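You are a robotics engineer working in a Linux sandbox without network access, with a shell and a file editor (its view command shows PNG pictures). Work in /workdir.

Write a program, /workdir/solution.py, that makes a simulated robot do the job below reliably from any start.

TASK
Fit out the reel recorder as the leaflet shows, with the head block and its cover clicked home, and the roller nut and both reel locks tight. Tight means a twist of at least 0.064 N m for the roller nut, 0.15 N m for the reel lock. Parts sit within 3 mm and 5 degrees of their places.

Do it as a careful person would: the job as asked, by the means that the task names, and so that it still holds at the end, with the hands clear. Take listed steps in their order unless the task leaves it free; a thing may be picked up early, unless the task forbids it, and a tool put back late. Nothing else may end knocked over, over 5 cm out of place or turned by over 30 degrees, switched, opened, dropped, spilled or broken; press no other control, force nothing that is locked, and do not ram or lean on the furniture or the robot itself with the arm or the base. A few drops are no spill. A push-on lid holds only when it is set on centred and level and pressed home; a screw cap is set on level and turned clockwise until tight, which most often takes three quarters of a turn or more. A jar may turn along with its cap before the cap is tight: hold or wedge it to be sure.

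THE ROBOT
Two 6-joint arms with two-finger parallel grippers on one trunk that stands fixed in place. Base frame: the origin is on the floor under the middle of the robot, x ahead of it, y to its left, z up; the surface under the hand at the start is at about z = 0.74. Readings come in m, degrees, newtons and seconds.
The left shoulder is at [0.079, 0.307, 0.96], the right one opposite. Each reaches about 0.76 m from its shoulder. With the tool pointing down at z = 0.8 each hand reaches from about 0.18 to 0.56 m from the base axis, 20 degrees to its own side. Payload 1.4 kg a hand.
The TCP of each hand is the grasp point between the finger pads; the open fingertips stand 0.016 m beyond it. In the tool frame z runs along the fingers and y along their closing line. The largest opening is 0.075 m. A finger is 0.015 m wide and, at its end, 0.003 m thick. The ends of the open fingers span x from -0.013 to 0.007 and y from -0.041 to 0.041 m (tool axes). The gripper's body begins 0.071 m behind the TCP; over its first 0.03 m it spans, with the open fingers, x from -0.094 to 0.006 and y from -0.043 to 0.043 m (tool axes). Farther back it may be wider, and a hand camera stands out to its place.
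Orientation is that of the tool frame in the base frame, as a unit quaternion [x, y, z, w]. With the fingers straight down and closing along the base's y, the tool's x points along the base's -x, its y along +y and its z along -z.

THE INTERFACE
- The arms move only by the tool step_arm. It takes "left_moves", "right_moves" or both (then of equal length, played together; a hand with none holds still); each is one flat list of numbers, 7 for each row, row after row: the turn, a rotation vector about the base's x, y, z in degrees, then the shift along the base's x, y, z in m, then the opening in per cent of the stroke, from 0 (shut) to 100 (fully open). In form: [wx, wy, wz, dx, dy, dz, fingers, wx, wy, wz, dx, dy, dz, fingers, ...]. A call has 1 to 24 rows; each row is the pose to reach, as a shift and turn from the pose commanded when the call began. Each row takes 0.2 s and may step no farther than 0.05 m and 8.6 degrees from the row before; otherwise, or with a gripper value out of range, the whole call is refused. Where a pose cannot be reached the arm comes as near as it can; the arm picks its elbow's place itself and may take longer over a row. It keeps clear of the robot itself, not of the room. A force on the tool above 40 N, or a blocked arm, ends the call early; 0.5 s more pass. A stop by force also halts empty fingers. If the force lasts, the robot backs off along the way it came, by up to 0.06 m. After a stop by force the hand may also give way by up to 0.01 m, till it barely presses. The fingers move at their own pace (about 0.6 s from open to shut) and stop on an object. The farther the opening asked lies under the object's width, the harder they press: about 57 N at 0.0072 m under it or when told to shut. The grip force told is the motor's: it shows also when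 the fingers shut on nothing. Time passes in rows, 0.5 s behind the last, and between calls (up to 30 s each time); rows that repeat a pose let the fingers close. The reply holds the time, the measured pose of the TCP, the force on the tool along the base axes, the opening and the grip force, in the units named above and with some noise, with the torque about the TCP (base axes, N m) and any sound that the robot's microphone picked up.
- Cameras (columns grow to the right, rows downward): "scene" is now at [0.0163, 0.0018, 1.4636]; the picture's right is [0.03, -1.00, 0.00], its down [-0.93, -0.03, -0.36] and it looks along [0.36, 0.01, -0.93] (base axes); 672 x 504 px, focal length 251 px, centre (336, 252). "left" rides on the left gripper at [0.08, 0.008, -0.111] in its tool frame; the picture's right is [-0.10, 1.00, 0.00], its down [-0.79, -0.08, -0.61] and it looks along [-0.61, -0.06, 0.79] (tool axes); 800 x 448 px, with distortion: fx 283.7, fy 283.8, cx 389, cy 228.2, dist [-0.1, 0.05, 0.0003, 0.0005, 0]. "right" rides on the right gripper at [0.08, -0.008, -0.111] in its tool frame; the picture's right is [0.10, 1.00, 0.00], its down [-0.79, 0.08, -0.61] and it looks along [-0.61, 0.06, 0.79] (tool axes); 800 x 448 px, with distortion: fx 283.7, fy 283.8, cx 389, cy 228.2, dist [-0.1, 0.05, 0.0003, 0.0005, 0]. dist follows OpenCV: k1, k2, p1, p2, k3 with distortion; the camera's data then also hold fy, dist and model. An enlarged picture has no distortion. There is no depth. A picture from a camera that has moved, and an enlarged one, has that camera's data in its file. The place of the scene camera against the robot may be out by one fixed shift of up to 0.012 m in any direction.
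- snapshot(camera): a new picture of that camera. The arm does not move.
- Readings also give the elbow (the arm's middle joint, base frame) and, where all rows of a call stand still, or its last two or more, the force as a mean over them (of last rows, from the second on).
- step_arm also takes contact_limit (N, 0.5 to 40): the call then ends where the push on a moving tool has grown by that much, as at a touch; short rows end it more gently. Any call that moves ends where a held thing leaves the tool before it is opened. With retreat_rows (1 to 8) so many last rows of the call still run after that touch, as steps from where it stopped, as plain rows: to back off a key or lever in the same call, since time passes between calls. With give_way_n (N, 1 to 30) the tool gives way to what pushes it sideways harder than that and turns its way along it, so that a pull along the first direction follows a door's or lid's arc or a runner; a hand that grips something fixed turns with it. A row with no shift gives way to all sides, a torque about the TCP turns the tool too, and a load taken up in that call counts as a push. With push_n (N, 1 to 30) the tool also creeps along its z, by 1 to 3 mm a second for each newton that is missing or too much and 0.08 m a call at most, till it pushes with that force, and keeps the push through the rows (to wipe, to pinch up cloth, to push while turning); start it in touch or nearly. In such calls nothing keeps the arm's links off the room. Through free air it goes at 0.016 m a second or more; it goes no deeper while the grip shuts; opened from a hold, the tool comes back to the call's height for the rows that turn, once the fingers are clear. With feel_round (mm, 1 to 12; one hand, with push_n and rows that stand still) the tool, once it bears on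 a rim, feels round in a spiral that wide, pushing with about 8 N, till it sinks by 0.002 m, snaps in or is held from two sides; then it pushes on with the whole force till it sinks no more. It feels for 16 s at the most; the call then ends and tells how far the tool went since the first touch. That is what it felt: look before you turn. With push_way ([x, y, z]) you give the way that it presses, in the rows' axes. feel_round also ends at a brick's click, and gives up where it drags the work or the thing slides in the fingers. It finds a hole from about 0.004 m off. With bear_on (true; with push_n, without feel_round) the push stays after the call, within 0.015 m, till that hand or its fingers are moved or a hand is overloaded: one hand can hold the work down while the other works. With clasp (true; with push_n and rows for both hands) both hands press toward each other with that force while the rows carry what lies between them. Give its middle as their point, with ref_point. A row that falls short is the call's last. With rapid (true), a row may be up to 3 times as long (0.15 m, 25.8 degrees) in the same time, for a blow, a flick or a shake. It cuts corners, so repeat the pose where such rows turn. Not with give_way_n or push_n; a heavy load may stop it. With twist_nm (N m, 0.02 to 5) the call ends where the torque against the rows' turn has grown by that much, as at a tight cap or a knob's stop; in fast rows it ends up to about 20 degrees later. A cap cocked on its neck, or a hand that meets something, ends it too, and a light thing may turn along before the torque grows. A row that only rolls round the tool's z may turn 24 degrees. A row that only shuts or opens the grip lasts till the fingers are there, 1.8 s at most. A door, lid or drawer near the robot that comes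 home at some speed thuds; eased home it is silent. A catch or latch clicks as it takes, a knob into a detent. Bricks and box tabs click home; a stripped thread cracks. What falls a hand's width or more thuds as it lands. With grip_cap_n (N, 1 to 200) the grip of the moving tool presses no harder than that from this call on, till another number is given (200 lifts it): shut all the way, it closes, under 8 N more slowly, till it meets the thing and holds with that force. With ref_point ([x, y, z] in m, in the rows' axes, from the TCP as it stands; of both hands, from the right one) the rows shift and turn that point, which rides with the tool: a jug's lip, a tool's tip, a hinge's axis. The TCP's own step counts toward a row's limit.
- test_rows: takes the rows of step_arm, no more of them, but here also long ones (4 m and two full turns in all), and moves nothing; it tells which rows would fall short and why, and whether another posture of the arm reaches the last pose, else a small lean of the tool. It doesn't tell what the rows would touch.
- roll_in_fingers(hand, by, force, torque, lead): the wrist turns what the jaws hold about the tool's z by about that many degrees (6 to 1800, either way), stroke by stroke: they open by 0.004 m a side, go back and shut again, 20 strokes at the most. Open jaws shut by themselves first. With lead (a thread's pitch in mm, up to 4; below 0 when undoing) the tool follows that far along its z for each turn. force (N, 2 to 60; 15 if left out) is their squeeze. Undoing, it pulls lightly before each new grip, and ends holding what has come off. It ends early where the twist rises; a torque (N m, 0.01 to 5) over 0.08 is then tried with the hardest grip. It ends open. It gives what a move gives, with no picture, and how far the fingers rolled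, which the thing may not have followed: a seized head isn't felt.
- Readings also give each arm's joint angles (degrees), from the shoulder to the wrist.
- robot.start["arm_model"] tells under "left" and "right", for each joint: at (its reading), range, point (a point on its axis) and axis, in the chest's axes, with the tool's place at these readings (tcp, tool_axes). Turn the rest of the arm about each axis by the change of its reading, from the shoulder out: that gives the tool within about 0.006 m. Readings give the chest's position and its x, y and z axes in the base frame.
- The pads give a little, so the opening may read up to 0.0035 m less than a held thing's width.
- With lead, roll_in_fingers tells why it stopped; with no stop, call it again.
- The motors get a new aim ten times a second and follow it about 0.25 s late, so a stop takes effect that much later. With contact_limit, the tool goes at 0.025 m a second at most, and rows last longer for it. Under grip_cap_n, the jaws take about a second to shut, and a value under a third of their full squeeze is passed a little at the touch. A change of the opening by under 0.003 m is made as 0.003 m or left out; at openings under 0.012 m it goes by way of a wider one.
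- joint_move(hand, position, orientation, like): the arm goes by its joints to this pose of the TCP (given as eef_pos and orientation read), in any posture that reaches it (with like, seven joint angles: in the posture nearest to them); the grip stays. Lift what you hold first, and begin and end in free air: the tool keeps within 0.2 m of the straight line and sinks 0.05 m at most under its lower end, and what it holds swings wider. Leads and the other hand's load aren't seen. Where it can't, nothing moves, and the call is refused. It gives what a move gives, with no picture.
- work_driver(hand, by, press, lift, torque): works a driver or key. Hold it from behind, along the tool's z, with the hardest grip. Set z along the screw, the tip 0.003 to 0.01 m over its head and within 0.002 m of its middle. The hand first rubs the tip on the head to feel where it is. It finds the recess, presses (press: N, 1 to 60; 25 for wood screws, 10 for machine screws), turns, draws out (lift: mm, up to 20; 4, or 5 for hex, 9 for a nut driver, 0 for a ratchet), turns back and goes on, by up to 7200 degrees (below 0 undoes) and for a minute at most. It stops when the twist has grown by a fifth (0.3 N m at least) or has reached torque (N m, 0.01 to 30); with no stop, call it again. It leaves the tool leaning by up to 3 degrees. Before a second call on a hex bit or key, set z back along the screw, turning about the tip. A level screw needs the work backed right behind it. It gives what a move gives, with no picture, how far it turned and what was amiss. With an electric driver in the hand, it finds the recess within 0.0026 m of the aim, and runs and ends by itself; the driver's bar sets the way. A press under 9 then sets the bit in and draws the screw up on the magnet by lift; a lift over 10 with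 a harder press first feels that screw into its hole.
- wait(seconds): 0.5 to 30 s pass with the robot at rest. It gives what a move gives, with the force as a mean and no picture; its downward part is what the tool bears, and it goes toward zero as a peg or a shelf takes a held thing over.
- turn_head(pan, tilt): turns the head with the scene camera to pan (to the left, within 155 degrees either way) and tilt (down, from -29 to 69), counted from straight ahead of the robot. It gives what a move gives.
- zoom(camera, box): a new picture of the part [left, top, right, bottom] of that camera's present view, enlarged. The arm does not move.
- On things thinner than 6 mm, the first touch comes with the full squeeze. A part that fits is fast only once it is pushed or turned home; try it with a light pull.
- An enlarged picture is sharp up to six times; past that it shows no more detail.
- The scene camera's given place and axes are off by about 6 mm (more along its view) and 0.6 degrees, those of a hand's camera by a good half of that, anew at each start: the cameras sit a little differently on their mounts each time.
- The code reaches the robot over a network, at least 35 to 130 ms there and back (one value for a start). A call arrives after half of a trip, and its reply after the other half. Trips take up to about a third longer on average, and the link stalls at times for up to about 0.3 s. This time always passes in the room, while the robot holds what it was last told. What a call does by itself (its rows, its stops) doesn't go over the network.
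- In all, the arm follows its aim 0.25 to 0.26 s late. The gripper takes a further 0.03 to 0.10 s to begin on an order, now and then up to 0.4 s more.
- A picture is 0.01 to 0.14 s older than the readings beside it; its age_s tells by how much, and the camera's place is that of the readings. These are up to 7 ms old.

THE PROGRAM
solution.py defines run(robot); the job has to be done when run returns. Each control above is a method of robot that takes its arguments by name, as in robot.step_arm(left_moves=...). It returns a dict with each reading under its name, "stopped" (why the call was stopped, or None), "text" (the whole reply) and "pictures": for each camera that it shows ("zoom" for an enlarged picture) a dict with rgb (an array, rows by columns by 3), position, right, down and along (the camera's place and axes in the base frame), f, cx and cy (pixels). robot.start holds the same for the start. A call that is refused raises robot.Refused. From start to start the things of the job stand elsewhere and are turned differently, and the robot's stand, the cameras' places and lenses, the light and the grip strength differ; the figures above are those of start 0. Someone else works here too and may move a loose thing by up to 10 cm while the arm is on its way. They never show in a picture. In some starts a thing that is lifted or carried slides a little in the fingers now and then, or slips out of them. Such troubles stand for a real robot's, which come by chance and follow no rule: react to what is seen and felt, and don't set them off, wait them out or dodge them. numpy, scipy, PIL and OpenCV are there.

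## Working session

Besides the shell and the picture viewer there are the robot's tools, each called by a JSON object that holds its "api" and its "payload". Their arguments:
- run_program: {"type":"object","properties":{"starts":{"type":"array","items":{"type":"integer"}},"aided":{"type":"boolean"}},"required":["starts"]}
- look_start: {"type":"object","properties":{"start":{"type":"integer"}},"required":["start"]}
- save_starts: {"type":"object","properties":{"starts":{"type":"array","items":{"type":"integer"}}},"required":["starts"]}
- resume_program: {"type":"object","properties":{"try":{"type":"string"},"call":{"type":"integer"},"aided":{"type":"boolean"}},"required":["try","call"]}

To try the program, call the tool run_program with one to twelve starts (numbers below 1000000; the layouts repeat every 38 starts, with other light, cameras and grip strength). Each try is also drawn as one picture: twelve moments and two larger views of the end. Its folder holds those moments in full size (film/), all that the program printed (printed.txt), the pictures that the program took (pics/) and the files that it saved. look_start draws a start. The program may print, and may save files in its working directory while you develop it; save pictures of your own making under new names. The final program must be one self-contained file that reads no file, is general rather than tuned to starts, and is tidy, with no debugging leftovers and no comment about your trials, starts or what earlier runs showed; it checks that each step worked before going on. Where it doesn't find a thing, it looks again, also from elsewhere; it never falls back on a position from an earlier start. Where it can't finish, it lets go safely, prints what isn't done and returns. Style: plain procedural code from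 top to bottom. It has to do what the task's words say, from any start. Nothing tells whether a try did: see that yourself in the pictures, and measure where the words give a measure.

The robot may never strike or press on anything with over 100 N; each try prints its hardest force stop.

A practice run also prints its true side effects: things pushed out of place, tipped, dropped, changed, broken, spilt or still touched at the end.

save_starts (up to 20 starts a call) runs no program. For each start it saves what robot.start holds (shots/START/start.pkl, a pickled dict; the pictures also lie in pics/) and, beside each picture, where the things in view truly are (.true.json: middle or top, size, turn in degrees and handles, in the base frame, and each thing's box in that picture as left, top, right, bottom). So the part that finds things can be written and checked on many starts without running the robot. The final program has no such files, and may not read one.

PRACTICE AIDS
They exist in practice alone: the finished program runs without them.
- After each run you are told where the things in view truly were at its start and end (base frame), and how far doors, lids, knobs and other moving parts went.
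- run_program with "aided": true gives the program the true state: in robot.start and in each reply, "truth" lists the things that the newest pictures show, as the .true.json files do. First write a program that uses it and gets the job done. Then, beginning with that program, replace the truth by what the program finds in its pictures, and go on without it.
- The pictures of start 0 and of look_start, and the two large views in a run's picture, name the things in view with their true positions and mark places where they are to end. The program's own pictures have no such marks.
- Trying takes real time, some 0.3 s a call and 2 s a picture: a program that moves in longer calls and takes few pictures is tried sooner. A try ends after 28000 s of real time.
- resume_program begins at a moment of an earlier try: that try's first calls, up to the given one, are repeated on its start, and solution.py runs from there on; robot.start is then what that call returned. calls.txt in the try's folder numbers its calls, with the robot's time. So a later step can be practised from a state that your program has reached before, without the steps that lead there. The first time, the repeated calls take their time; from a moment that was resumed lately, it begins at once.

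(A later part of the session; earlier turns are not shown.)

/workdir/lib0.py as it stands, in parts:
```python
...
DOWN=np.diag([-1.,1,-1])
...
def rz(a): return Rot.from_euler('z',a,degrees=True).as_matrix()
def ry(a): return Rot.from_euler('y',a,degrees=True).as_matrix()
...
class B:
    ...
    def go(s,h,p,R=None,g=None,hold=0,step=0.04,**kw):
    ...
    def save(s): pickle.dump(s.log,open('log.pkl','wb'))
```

{"api": "run_program", "payload": {"starts": [0]}}

```text
start 0: the program ran to its end; ended at 4 s after 5 calls; force stops 0; side effects: none; picture: runs/003_start0/film.png
truly, at the start (base frame, m): reel recorder middle [0.416, 0.049, 0.79], turned -8.0 degrees; guide roller middle [0.553, 0.243, 0.748], turned -3.0 degrees; guide roller middle [0.387, -0.423, 0.748], turned -52.0 degrees; rubber pinch roller middle [0.453, 0.251, 0.746], turned 64.0 degrees; red tape reel middle [0.393, -0.19, 0.746], turned -130.0 degrees; empty blue reel middle [0.629, 0.41, 0.746], turned -160.0 degrees; head block middle [0.484, 0.422, 0.749], turned 107.0 degrees; head cover middle [0.451, -0.344, 0.756], turned -54.0 degrees; roller nut middle [0.473, -0.45, 0.747], turned 74.0 degrees; reel lock middle [0.315, 0.295, 0.749], turned 107.0 degrees; reel lock middle [0.534, -0.177, 0.749], turned -104.0 degrees
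truly, at the end (base frame, m): reel recorder middle [0.416, 0.049, 0.79], turned -8.0 degrees; guide roller middle [0.553, 0.243, 0.748], turned -3.0 degrees; guide roller middle [0.387, -0.423, 0.748], turned -52.0 degrees; rubber pinch roller middle [0.453, 0.251, 0.746], turned 64.0 degrees; red tape reel middle [0.393, -0.19, 0.746], turned -130.0 degrees; empty blue reel middle [0.629, 0.41, 0.746], turned -160.0 degrees; head block middle [0.484, 0.422, 0.749], turned 107.0 degrees; head cover middle [0.451, -0.344, 0.756], turned -54.0 degrees; roller nut middle [0.473, -0.45, 0.747], turned 74.0 degrees; reel lock middle [0.315, 0.295, 0.749], turned 107.0 degrees; reel lock middle [0.534, -0.177, 0.749], turned -104.0 degrees; recorder leaflet middle [0.727, 0.004, 0.873], turned -89.0 degrees
r mm [-5.6  7.6  1.6] deg [ 0.   0.2 -1.6] F [-4.8, 2.7, -2.5] [27.1, 24.7, 0.0, 85.4, 70.1, 89.9, 25.6] None []
clock: 2.2
left_eef_pos: [0.3544, 0.1276, 0.9316]
left_orientation: [0.014, 1.0, 0.0, -0.002]
left_ft_force: [-4.8, 2.7, -2.5]
left_ft_torque: [0.11, 0.1, -0.1]
left_opening: 0.0749
left_grip_force: 0.0
left_joint angles: [27.1, 24.7, 0.0, 85.4, 70.1, 89.9, 25.6]
left_elbow: [0.176, 0.24, 1.2]
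right_eef_pos: [0.3097, -0.2441, 0.9879]
right_orientation: [-0.002, 1.0, 0.005, 0.001]
right_ft_force: [1.2, -0.5, 0.1]
right_ft_torque: [0.0, -0.02, -0.01]
right_opening: 0.0749
right_grip_force: 0.0
right_joint angles: [10.5, 5.7, 0.0, 96.9, 77.3, 89.4, 10.3]
right_elbow: [0.105, -0.292, 1.2231]
left joints allow a turn about the tool's z of: [150.0, -90.0]
chest position: [0.0, -0.0003, 0.96]
chest axes: [[1.0, 0.0, 0.0], [0.0, 1.0, 0.0001], [0.0, -0.0001, 1.0]]
head pan, tilt: [1.7, 68.8]
dict_keys(['stopped', 'text', 'clock', 'left_eef_pos', 'left_orientation', 'left_ft_force', 'left_ft_torque', 'left_opening', 'left_grip_force', 'left_joint angles', 'left_elbow', 'right_eef_pos', 'right_orientation', 'right_ft_force', 'right_ft_torque', 'right_opening', 'right_grip_force', 'right_joint angles', 'right_elbow', "left joints allow a turn about the tool's z of", 'chest position', 'chest axes', 'head pan, tilt', 'pictures'])
taken
dict_keys(['stopped', 'text', 'taken', 'pictures'])
1.90 times; it has an f, cx and cy of its own
left hand would fall short: row 1 (row 1: joint 4 at its end (1 is at the shoulder); short by 0.198 m and 0.0 degrees; no clear posture reaches the last pose from here)
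dict_keys(['stopped', 'text', 'left hand would fall short', 'pictures'])
clock: 3.9
left_eef_pos: [0.3548, 0.1245, 0.9318]
left_orientation: [0.004, 1.0, -0.001, -0.001]
left_ft_force: [-7.3, 3.5, -2.5]
left_mean force: [-6.77, 3.66, -2.09]
left_ft_torque: [0.0, 0.01, -0.05]
left_opening: 0.0749
left_grip_force: 0.0
left_joint angles: [27.4, 24.9, 0.0, 85.1, 70.0, 89.9, 26.8]
left_elbow: [0.1759, 0.24, 1.199]
right_eef_pos: [0.3097, -0.2441, 0.9879]
right_orientation: [-0.002, 1.0, 0.005, 0.001]
right_ft_force: [0.2, 0.0, -0.4]
right_mean force: [0.27, 0.25, -0.19]
right_ft_torque: [0.0, 0.02, 0.02]
right_opening: 0.0749
right_grip_force: 0.0
right_joint angles: [10.5, 5.7, 0.0, 96.9, 77.3, 89.4, 10.3]
right_elbow: [0.105, -0.292, 1.2231]
chest position: [0.0, -0.0002, 0.96]
chest axes: [[1.0, 0.0, 0.0], [0.0, 1.0, 0.0], [0.0, 0.0, 1.0]]
head pan, tilt: [1.7, 68.8]
```

```bash
cd /workdir; head -3 runs/003_start0/printed.txt | cut -c1-400; ls runs runs/003_start0 runs/003_start0/pics; cat runs/003_start0/calls.txt
```

```text
/workdir/runs/003_start0 ['.link', 'solution.py', 'printed.txt', 'pics'] solution.py
left t 2.2 cmd [0.36 0.12 0.93] err mm [-5.6  7.6  1.6] deg [ 0.   0.2 -1.6] F [-4.8, 2.7, -2.5] [27.1, 24.7, 0.0, 85.4, 70.1, 89.9, 25.6] None []
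clock: 2.2
runs:
001_start0
003_start0

runs/003_start0:
calls.txt
film
film.png
log.pkl
pics
printed.txt
solution.py

runs/003_start0/pics:
000_left.json
000_left.png
000_right.json
000_right.png
000_scene.json
000_scene.png
002_left.json
002_left.png
003_zoom.json
003_zoom.png
1 2.2 s step_arm
2 2.2 s snapshot
3 2.3 s zoom
4 2.4 s test_rows
5 3.9 s wait
```

View /workdir/runs/003_start0/pics/001_left.png

```text
The path /workdir/runs/003_start0/pics/001_left.png does not exist. Please provide a valid path.
```

View /workdir/runs/003_start0/pics/002_left.png

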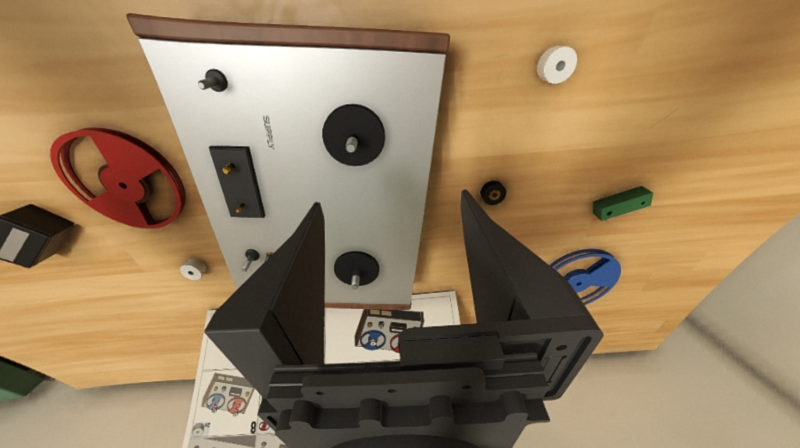

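View /workdir/runs/003_start0/pics/003_zoom.png

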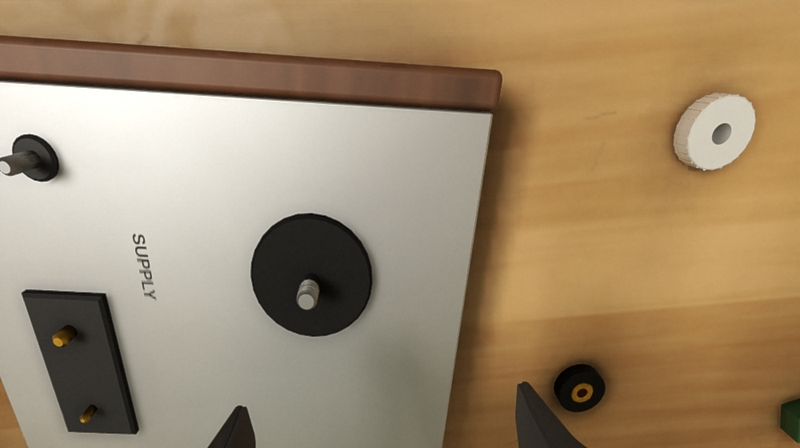

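```bash
cd /workdir; cat >> lib0.py <<'EOF'
def proj(cam,P):
    d=np.array(P,float)-cam['position']; z=d@cam['along']; x=d@cam['right']/z; y=d@cam['down']/z
    if 'dist' in cam:
        k1,k2,p1,p2,k3=cam['dist']; r2=x*x+y*y; s=1+k1*r2+k2*r2*r2
        x,y=x*s+2*p1*x*y+p2*(r2+2*x*x),y*s+p1*(r2+2*y*y)+2*p2*x*y
    return np.array([cam['f']*x+cam['cx'],cam.get('fy',cam['f'])*y+cam['cy']]),z
def zoomat(robot,name,cam,P,k):
    (u,v),z=proj(cam,P); W,H=(672,504) if name=='scene' else (800,448)
    w,h=W/k/2,H/k/2
    u=min(max(u,w),W-w); v=min(max(v,h),H-h)
    return robot.zoom(camera=name,box=[int(u-w),int(v-h),int(u+w),int(v+h)])['pictures']['zoom']
EOF
cat > solution.py <<'EOF'
import sys, os
sys.path.insert(0,'/workdir')
from lib0 import *
def run(robot):
    b=B(robot)
    def look(h,p,R,pts,k=4):
        b.go(h,p,R,hold=3)
        cam=robot.snapshot(camera=h)['pictures'][h]
        for P in pts: zoomat(robot,h,cam,P,k)
    head=[0.39,-0.015,0.82]; pin=[0.47,-0.03,0.82]; sup=[0.355,0.105,0.83]; g1=[0.29,-0.0,0.82]
    # parts on the left
    look('left',[0.315,0.295,0.80],DOWN,[[0.315,0.295,0.75]],4)
    look('left',[0.44,0.27,0.80],DOWN,[[0.453,0.251,0.746],[0.553,0.243,0.748]],5)
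    look('left',[0.47,0.42,0.80],DOWN,[[0.484,0.422,0.749]],3)
    look('left',[0.43,0.42,0.79],ry(-25)@DOWN,[[0.484,0.422,0.749]],3)
    look('left',[0.57,0.41,0.82],ry(-20)@DOWN,[[0.629,0.41,0.746]],2)
    look('left',[0.50,0.26,0.785],ry(-35)@DOWN,[[0.553,0.243,0.748]],6)
    b.go('left',[0.45,0.25,0.92],DOWN)
    look('left',[0.36,0.11,0.88],DOWN,[sup,head],3)
    look('left',[0.36,0.13,0.87],rz(-70)@ry(-30)@DOWN,[sup,head,pin],4)
    look('left',[0.42,0.05,0.87],rz(-70)@ry(-30)@DOWN,[head,pin],4)
    look('left',[0.42,0.0,0.90],rz(-70)@DOWN,[head,pin],3)
    b.go('left',[0.3,0.4,0.98],DOWN)
    # right
    look('right',[0.39,-0.423,0.80],DOWN,[[0.387,-0.423,0.748],[0.473,-0.45,0.747]],5)
    look('right',[0.46,-0.45,0.80],DOWN,[[0.473,-0.45,0.747]],5)
    look('right',[0.44,-0.344,0.82],DOWN,[[0.451,-0.344,0.756]],2.5)
    look('right',[0.38,-0.33,0.80],ry(-30)@DOWN,[[0.451,-0.344,0.756]],3)
    look('right',[0.39,-0.2,0.82],DOWN,[[0.393,-0.19,0.746]],1.7)
    look('right',[0.33,-0.22,0.79],ry(-30)@DOWN,[[0.393,-0.19,0.746]],2)
    b.go('right',[0.36,-0.2,0.92],DOWN)
    look('right',[0.41,-0.08,0.87],rz(80)@ry(-30)@DOWN,[head,pin,g1],4)
    look('right',[0.40,-0.03,0.88],rz(80)@DOWN,[head,pin],3)
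    look('right',[0.42,0.02,0.93],rz(60)@DOWN,[],3)
    b.save()
EOF
```

```text
(no output)
```

{"api": "run_program", "payload": {"starts": [0]}}

```text
start 0: the program ran to its end; ended at 48 s after 69 calls; force stops 0; side effects: none; picture: runs/004_start0/film.png
truly, at the start (base frame, m): reel recorder middle [0.416, 0.049, 0.79], turned -8.0 degrees; guide roller middle [0.553, 0.243, 0.748], turned -3.0 degrees; guide roller middle [0.387, -0.423, 0.748], turned -52.0 degrees; rubber pinch roller middle [0.453, 0.251, 0.746], turned 64.0 degrees; red tape reel middle [0.393, -0.19, 0.746], turned -130.0 degrees; empty blue reel middle [0.629, 0.41, 0.746], turned -160.0 degrees; head block middle [0.484, 0.422, 0.749], turned 107.0 degrees; head cover middle [0.451, -0.344, 0.756], turned -54.0 degrees; roller nut middle [0.473, -0.45, 0.747], turned 74.0 degrees; reel lock middle [0.315, 0.295, 0.749], turned 107.0 degrees; reel lock middle [0.534, -0.177, 0.749], turned -104.0 degrees
truly, at the end (base frame, m): reel recorder middle [0.416, 0.049, 0.79], turned -8.0 degrees; guide roller middle [0.553, 0.243, 0.748], turned -3.0 degrees; guide roller middle [0.387, -0.423, 0.748], turned -52.0 degrees; rubber pinch roller middle [0.453, 0.251, 0.746], turned 64.0 degrees; red tape reel middle [0.393, -0.19, 0.746], turned -130.0 degrees; empty blue reel middle [0.629, 0.41, 0.746], turned -160.0 degrees; head block middle [0.484, 0.422, 0.749], turned 107.0 degrees; head cover middle [0.451, -0.344, 0.756], turned -54.0 degrees; roller nut middle [0.473, -0.45, 0.747], turned 74.0 degrees; reel lock middle [0.315, 0.295, 0.749], turned 107.0 degrees; reel lock middle [0.534, -0.177, 0.749], turned -104.0 degrees; recorder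 leaflet middle [0.727, 0.004, 0.873], turned -89.0 degrees
.9] F [5.2, -0.7, -3.4] [6.2, 33.8, 0.0, 115.3, -2.1, 92.9, 4.4] None []
left t 14.9 cmd [0.45 0.25 0.92] err mm [17.7  2.   1.2] deg [ 0.3 -5.8 -0.3] F [-7.0, 1.1, -0.9] [6.5, 36.8, 0.0, 68.4, 69.1, 91.0, 6.1] None []
left t 17.1 cmd [0.36 0.11 0.88] err mm [-1.1  3.  -4.1] deg [ 1.1  1.  -0.6] F [7.0, -3.7, -0.3] [28.9, 30.8, 0.0, 89.5, 61.2, 90.5, 28.3] None []
left t 20.5 cmd [0.36 0.13 0.87] err mm [-2.   0.3 -4. ] deg [1.3 1.3 0.8] F [5.2, -2.6, -0.2] [24.7, 9.8, 0.0, 121.7, 27.7, 70.1, -40.6] None []
left t 22.6 cmd [0.42 0.05 0.87] err mm [-0.4  1.3  5.2] deg [-0.7 -0.8 -0.3] F [-5.9, 3.6, -0.6] [30.8, 25.1, 0.0, 99.9, 29.9, 71.3, -35.4] None []
left t 24.2 cmd [0.42 0.   0.9 ] err mm [ 13.1 -12.4   0.4] deg [-6.4 -3.7 -1.1] F [-6.6, 6.6, -1.8] [41.7, 60.1, 0.0, 31.6, 81.4, 87.6, -29.2] None []
left t 27.2 cmd [0.3  0.4  0.98] err mm [  1.   -1.8 -12. ] deg [-0.5 -0.6  0.7] F [-0.9, -0.5, -3.2] [-19.4, 6.2, 0.0, 100.8, 72.8, 89.4, -18.7] None []
right t 29.7 cmd [ 0.39  -0.423  0.8  ] err mm [-6.7  2.6  3.5] deg [ 0.3  0.6 -0.5] F [-6.0, 2.9, 1.5] [-18.3, 35.7, 0.0, 99.4, 45.6, 89.9, -17.8] None []
right t 31.5 cmd [ 0.46 -0.45  0.8 ] err mm [0.7 3.3 3.6] deg [-0.1 -0.6 -0.3] F [-10.1, 4.0, -0.6] [-18.4, 51.4, 0.0, 70.9, 57.1, 89.9, -18.1] None []
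right t 33.5 cmd [ 0.44  -0.344  0.82 ] err mm [-2.5  1.4 -5.4] deg [0.3 1.3 0.7] F [8.5, -1.3, -1.8] [-5.8, 42.4, 0.0, 85.0, 54.0, 89.7, -6.5] None []
right t 35.6 cmd [ 0.38 -0.33  0.8 ] err mm [-1.3 -0.9 -4.4] deg [-0.6  1.6  0.8] F [5.4, 0.6, -1.2] [-6.1, 12.8, 0.0, 139.7, -0.8, 87.2, -6.4] None []
right t 37.7 cmd [ 0.39 -0.2   0.82] err mm [-1.4 -4.5  1.3] deg [-0.1 -0.8  0.6] F [-7.1, -2.5, 0.3] [14.6, 32.2, 0.0, 100.3, 46.8, 90.3, 14.0] None []
right t 39.8 cmd [ 0.33 -0.22  0.79] err mm [-0.9 -2.1 -4.2] deg [-0.2  1.2  0.4] F [5.5, -0.4, -2.0] [19.0, 8.1, 0.0, 149.2, -4.7, 99.0, 16.3] None []
right t 41.3 cmd [ 0.36 -0.2   0.92] err mm [18.   4.1 -2.6] deg [ 0.6 -6.   0.2] F [-3.6, -0.5, -0.5] [16.5, 18.6, 0.0, 96.5, 59.0, 91.1, 16.3] None []
right t 44.6 cmd [ 0.41 -0.08  0.87] err mm [ 2.7 -3.1  7.4] deg [-0.2 -0.5 -1.2] F [-0.3, -0.1, 3.1] [26.8, 23.0, 0.0, 101.6, 35.6, 67.2, -48.1] None []
right t 46.9 cmd [ 0.4  -0.03  0.88] err mm [-1.2  1.   4.4] deg [ 0.9 -0.2  0.6] F [-9.0, -8.2, -1.7] [42.1, 47.0, 0.0, 60.0, 72.3, 89.4, -38.5] None []
right t 48.2 cmd [0.42 0.02 0.93] err mm [ -6.8 -25.  -18.8] deg [ 1.5 -1.1 10.8] F [-7.0, -7.5, -1.7] [42.3, 58.3, 0.0, 33.1, 86.8, 89.5, -28.5] None []
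```

```bash
cd /workdir; cat > mont.py <<'EOF'
import sys,glob
from PIL import Image, ImageDraw
def mont(files,out,cols=3,w=533):
    ims=[]
    for f in files:
        im=Image.open(f).convert('RGB'); im=im.resize((w,int(im.height*w/im.width)),Image.LANCZOS)
        ImageDraw.Draw(im).text((3,3),f.split('/')[-1][:-4],fill=(255,0,0)); ims.append(im)
    h=max(i.height for i in ims); rows=(len(ims)+cols-1)//cols
    W=Image.new('RGB',(w*cols,h*rows))
    for j,im in enumerate(ims): W.paste(im,((j%cols)*w,(j//cols)*h))
    W.save(out)
if __name__=='__main__':
    run=glob.glob(f'/workdir/runs/{int(sys.argv[1]):03d}_*')[0]; cols=int(sys.argv[2]); w=int(sys.argv[3])
    files=[]
    for a in sys.argv[4:]:
        if a.isdigit(): files+=sorted(glob.glob(f'{run}/pics/{int(a):03d}_*.png'))
        else: files+=sorted(glob.glob(f'{run}/{a}'))
    mont(files,'/workdir/tmp/m.png',cols,w); print(len(files))
EOF
ls runs/004_start0/pics/*.png | xargs -n1 basename | tr '\n' ' '; python3 mont.py 4 3 533 3 6 7 10 13 16 19 43 46
```

```text
000_left.png 000_right.png 000_scene.png 002_left.png 003_zoom.png 005_left.png 006_zoom.png 007_zoom.png 010_left.png 011_zoom.png 013_left.png 014_zoom.png 016_left.png 017_zoom.png 020_left.png 021_zoom.png 024_left.png 025_zoom.png 026_zoom.png 029_left.png 030_zoom.png 031_zoom.png 032_zoom.png 034_left.png 035_zoom.png 036_zoom.png 038_left.png 039_zoom.png 040_zoom.png 044_right.png 045_zoom.png 046_zoom.png 048_right.png 049_zoom.png 052_right.png 053_zoom.png 055_right.png 056_zoom.png 058_right.png 059_zoom.png 062_right.png 063_zoom.png 066_right.png 067_zoom.png 068_zoom.png 070_zoom.png 072_right.png 073_zoom.png 074_zoom.png 076_right.png 7
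```

View /workdir/tmp/m.png

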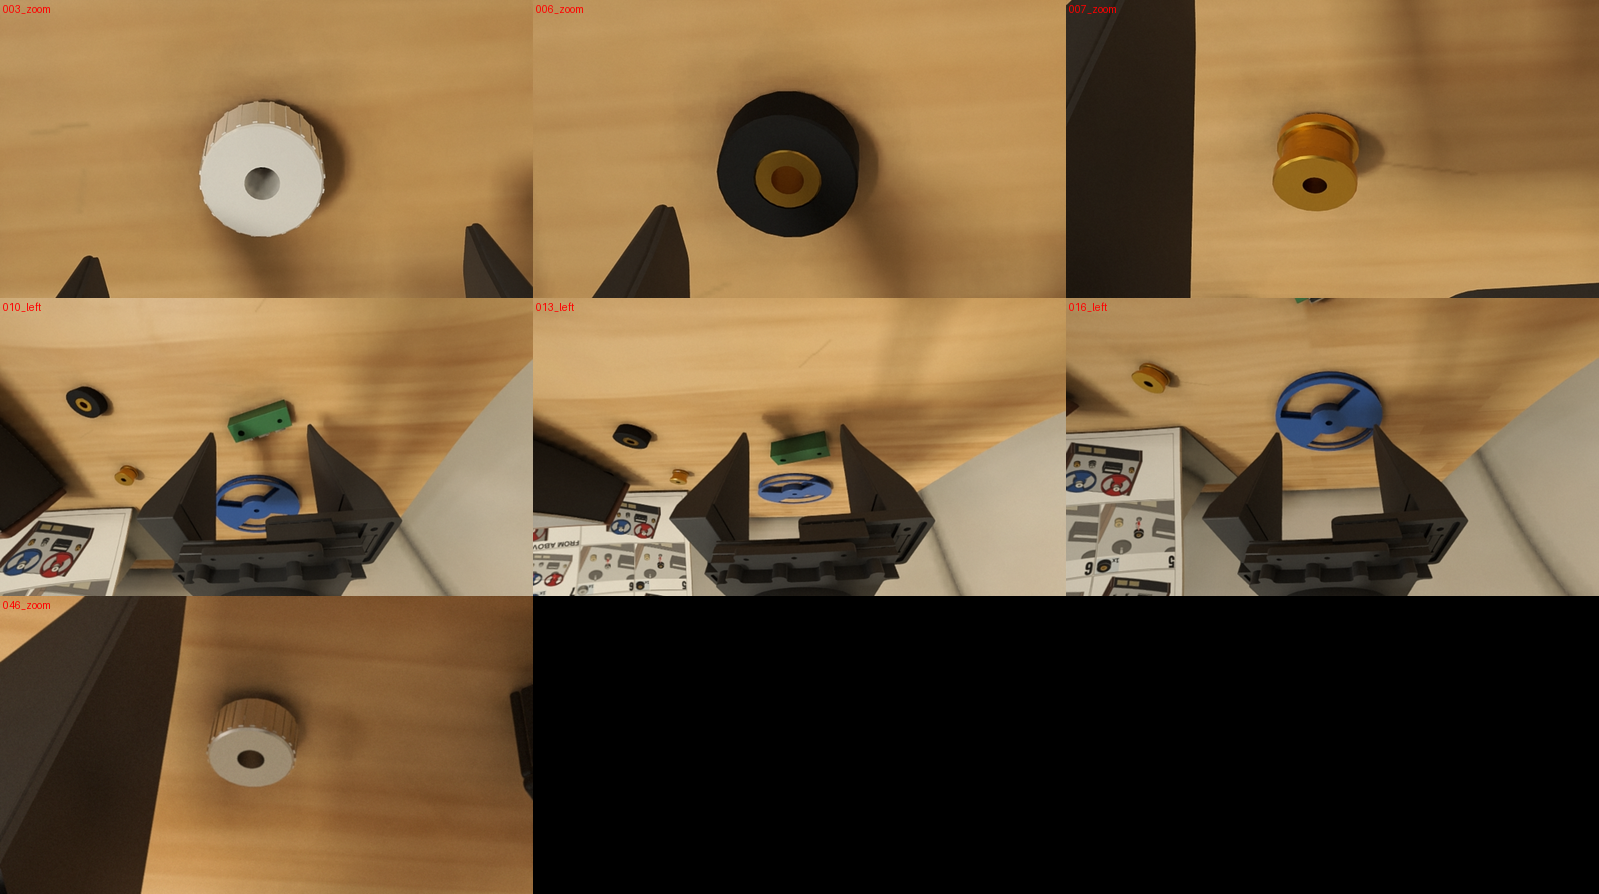

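```bash
cd /workdir; python3 mont.py 4 3 533 11 14 17 53 56 59 63 21 45; cp tmp/m.png tmp/m1.png;  python3 mont.py 4 2 800 30 31 35 36 67 68
```

```text
9
6
```

View /workdir/tmp/m1.png

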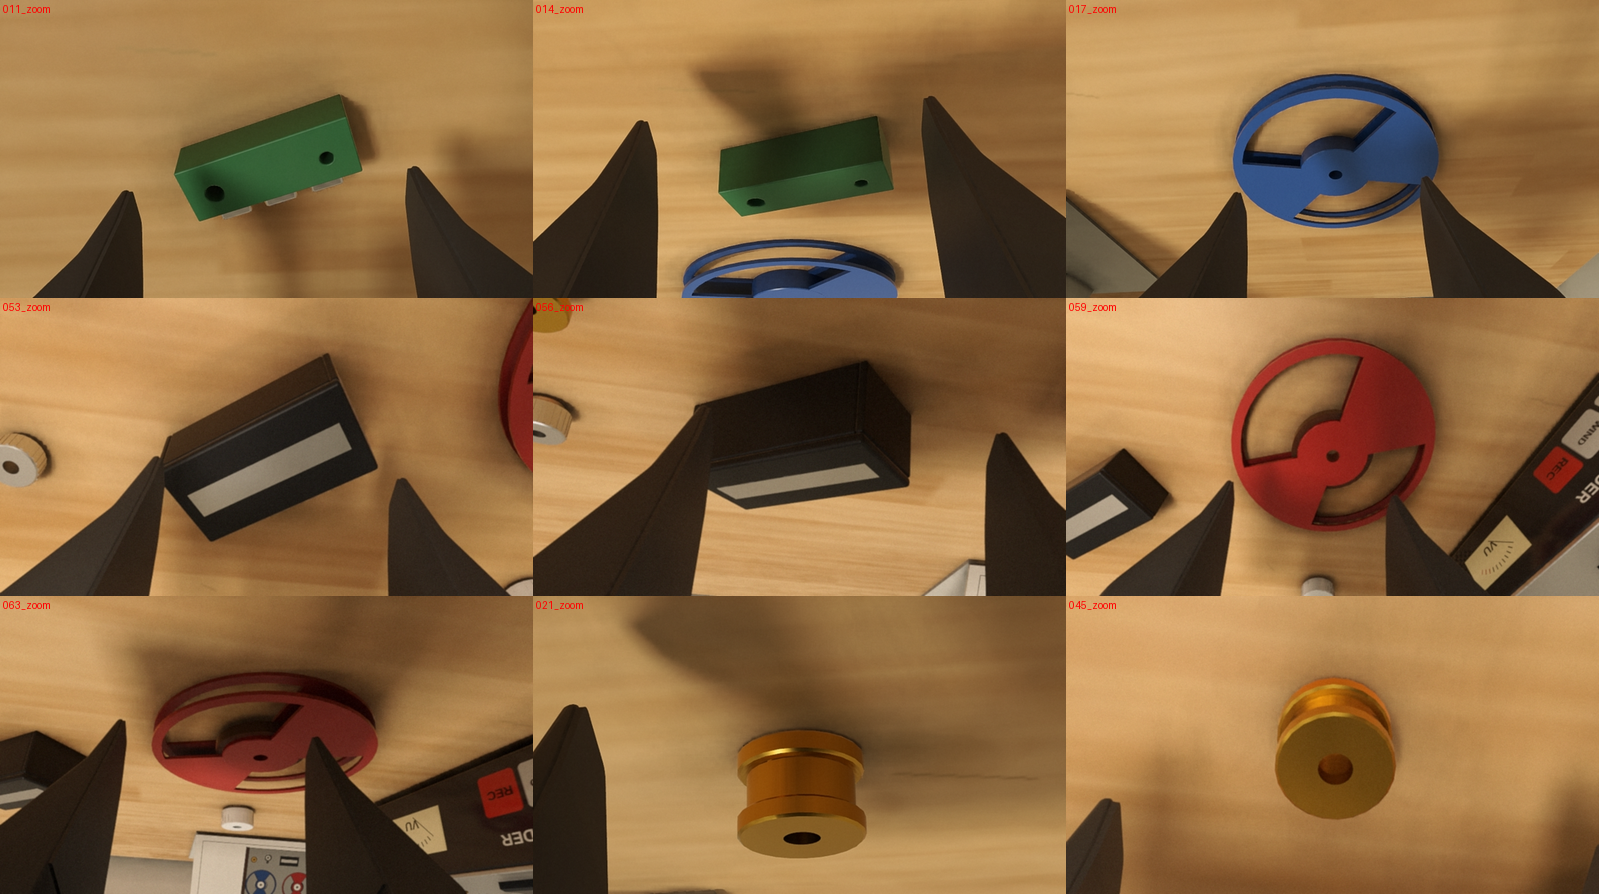

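View /workdir/tmp/m.png

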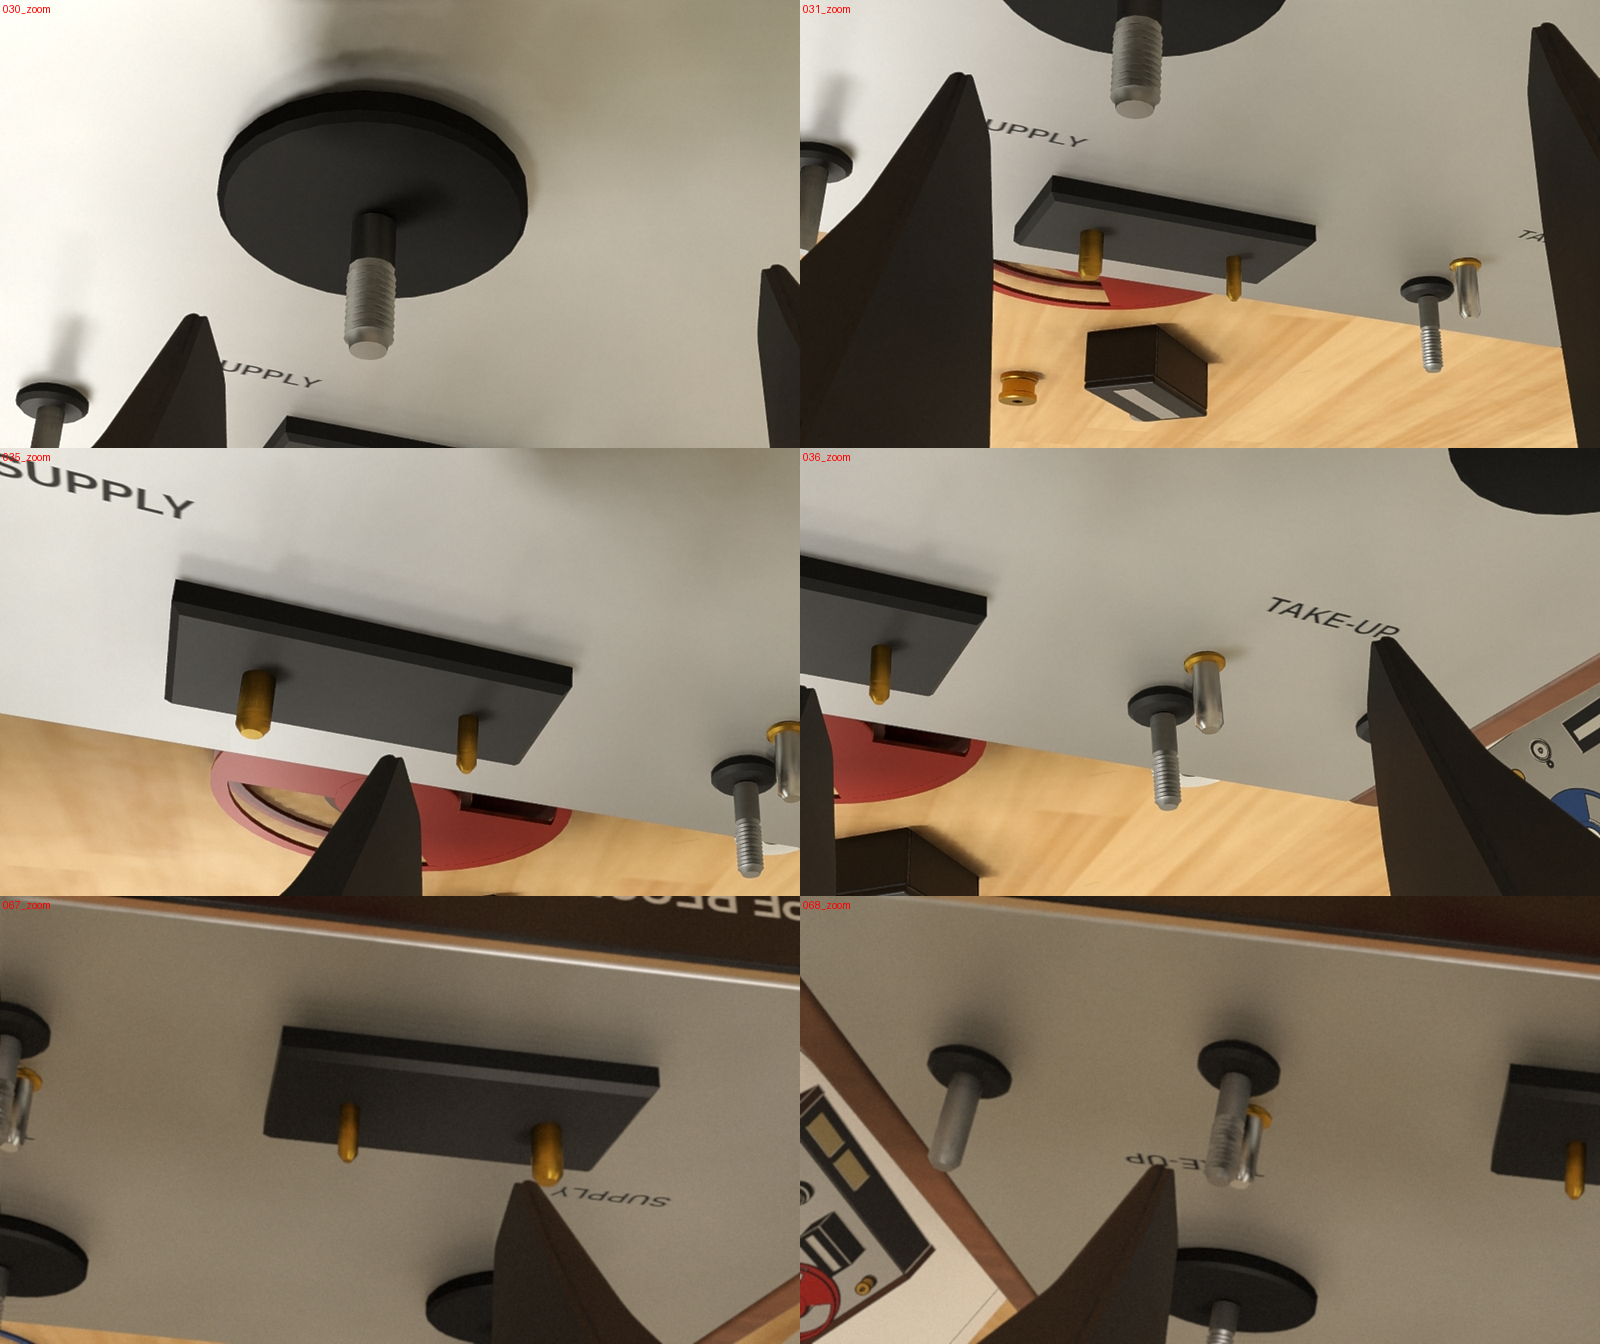

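```bash
cd /workdir; cat > vis0.py <<'EOF'
import numpy as np, cv2, json, glob
from scipy.spatial.transform import Rotation as Rot
from scipy.ndimage import map_coordinates, gaussian_filter
def load(run,n):
    f=glob.glob(f'/workdir/runs/{run:03d}_*/pics/{n:03d}_*.png')[0]
    c=json.load(open(f[:-4]+'.json')); c={k:(np.array(v) if isinstance(v,list) else v) for k,v in c.items()}
    c['rgb']=cv2.imread(f)[:,:,::-1].copy(); c['name']=f
    return c
def T(R=None,p=None):
    M=np.eye(4)
    if R is not None: M[:3,:3]=R
    if p is not None: M[:3,3]=p
    return M
def rz(a): return Rot.from_euler('z',a,degrees=True).as_matrix()
def camT(c):
    R=np.array([c['right'],c['down'],c['along']]).T
    return T(Rot.from_matrix(R).as_matrix(),c['position'])
def ap(M,P): return np.asarray(P)@M[:3,:3].T+M[:3,3]
def pix(c,Q):
    Q=np.asarray(Q); z=np.maximum(Q[...,2],1e-3); x=Q[...,0]/z; y=Q[...,1]/z
    if 'dist' in c:
        k1,k2,p1,p2,k3=c['dist']; r2=x*x+y*y; s=1+k1*r2+k2*r2*r2
        x,y=x*s+2*p1*x*y+p2*(r2+2*x*x),y*s+p1*(r2+2*y*y)+2*p2*x*y
    return np.stack([c['f']*x+c['cx'],c.get('fy',c['f'])*y+c['cy']],-1)
def ray(c,uv):
    uv=np.asarray(uv,float); x0=(uv[...,0]-c['cx'])/c['f']; y0=(uv[...,1]-c['cy'])/c.get('fy',c['f']); x,y=x0,y0
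    if 'dist' in c:
        k1,k2,p1,p2,k3=c['dist']
        for _ in range(12):
            r2=x*x+y*y; s=1+k1*r2+k2*r2*r2
            x,y=(x0-2*p1*x*y-p2*(r2+2*x*x))/s,(y0-p1*(r2+2*y*y)-2*p2*x*y)/s
    return np.stack([x,y,np.ones_like(x)],-1)
def onplane(c,M,uv,z):
    d=ray(c,uv)@M[:3,:3].T; t=(z-M[2,3])/d[...,2]
    return M[:3,3]+d*t[...,None]
def exp(x): return T(Rot.from_rotvec(x[:3]).as_matrix(),x[3:6])
def log(M): return np.r_[Rot.from_matrix(M[:3,:3]).as_rotvec(),M[:3,3]]
inv=np.linalg.inv
EOF
cat > tmp/a.py <<'EOF'
import sys; sys.path.insert(0,'/workdir')
from vis0 import *
c=load(1,6); M=inv(T(rz(-8),[0.416,0.049,0]))@camT(c)
for n,uv,z in [('deck c',(208,27),.805),('deck c',(519,71),.805),('deck c',(456,444),.805),('deck c',(107,388),.805),('take',(282,111),.81),('sup',(233,309),.81),('sup edge',(274,309),.81),('taketop',(279,87),.841),('suptop',(229,290),.841),('g2',(443,87),.807),('g1',(385,393),.807),('pinch',(448,158),.807),('cap',(419,157),.805),('pl',(398,218),.81),('pl',(449,225),.81),('pl',(434,322),.81),('pl',(380,316),.81),('big',(410,295),.81),('small',(420,241),.81)]:
    print(n,np.round(onplane(c,M,uv,z)*1000,1))
EOF
python3 tmp/a.py; python3 mont.py 4 2 800 24 38 72 76 73 74
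```

```text
deck c [156.8 120.4 805. ]
deck c [ 156.  -103.4  805. ]
deck c [-129.4 -101.2  805. ]
deck c [-129.   119.5  805. ]
take [ 91.   52.6 810. ]
sup [-63.9  52.6 810. ]
sup edge [-59.5  26.9 810. ]
taketop [ 86.6  51.  841. ]
suptop [-67.   50.5 841. ]
g2 [131.9 -53.  807. ]
g1 [-103.9  -52.6  807. ]
pinch [ 74.5 -65.2 807. ]
cap [ 73.4 -45.6 805. ]
pl [ 20.3 -40.  810. ]
pl [ 20.7 -73.9 810. ]
pl [-51.5 -75.2 810. ]
pl [-53.  -40.6 810. ]
big [-34.9 -57.  810. ]
small [  5.5 -57.  810. ]
6
```

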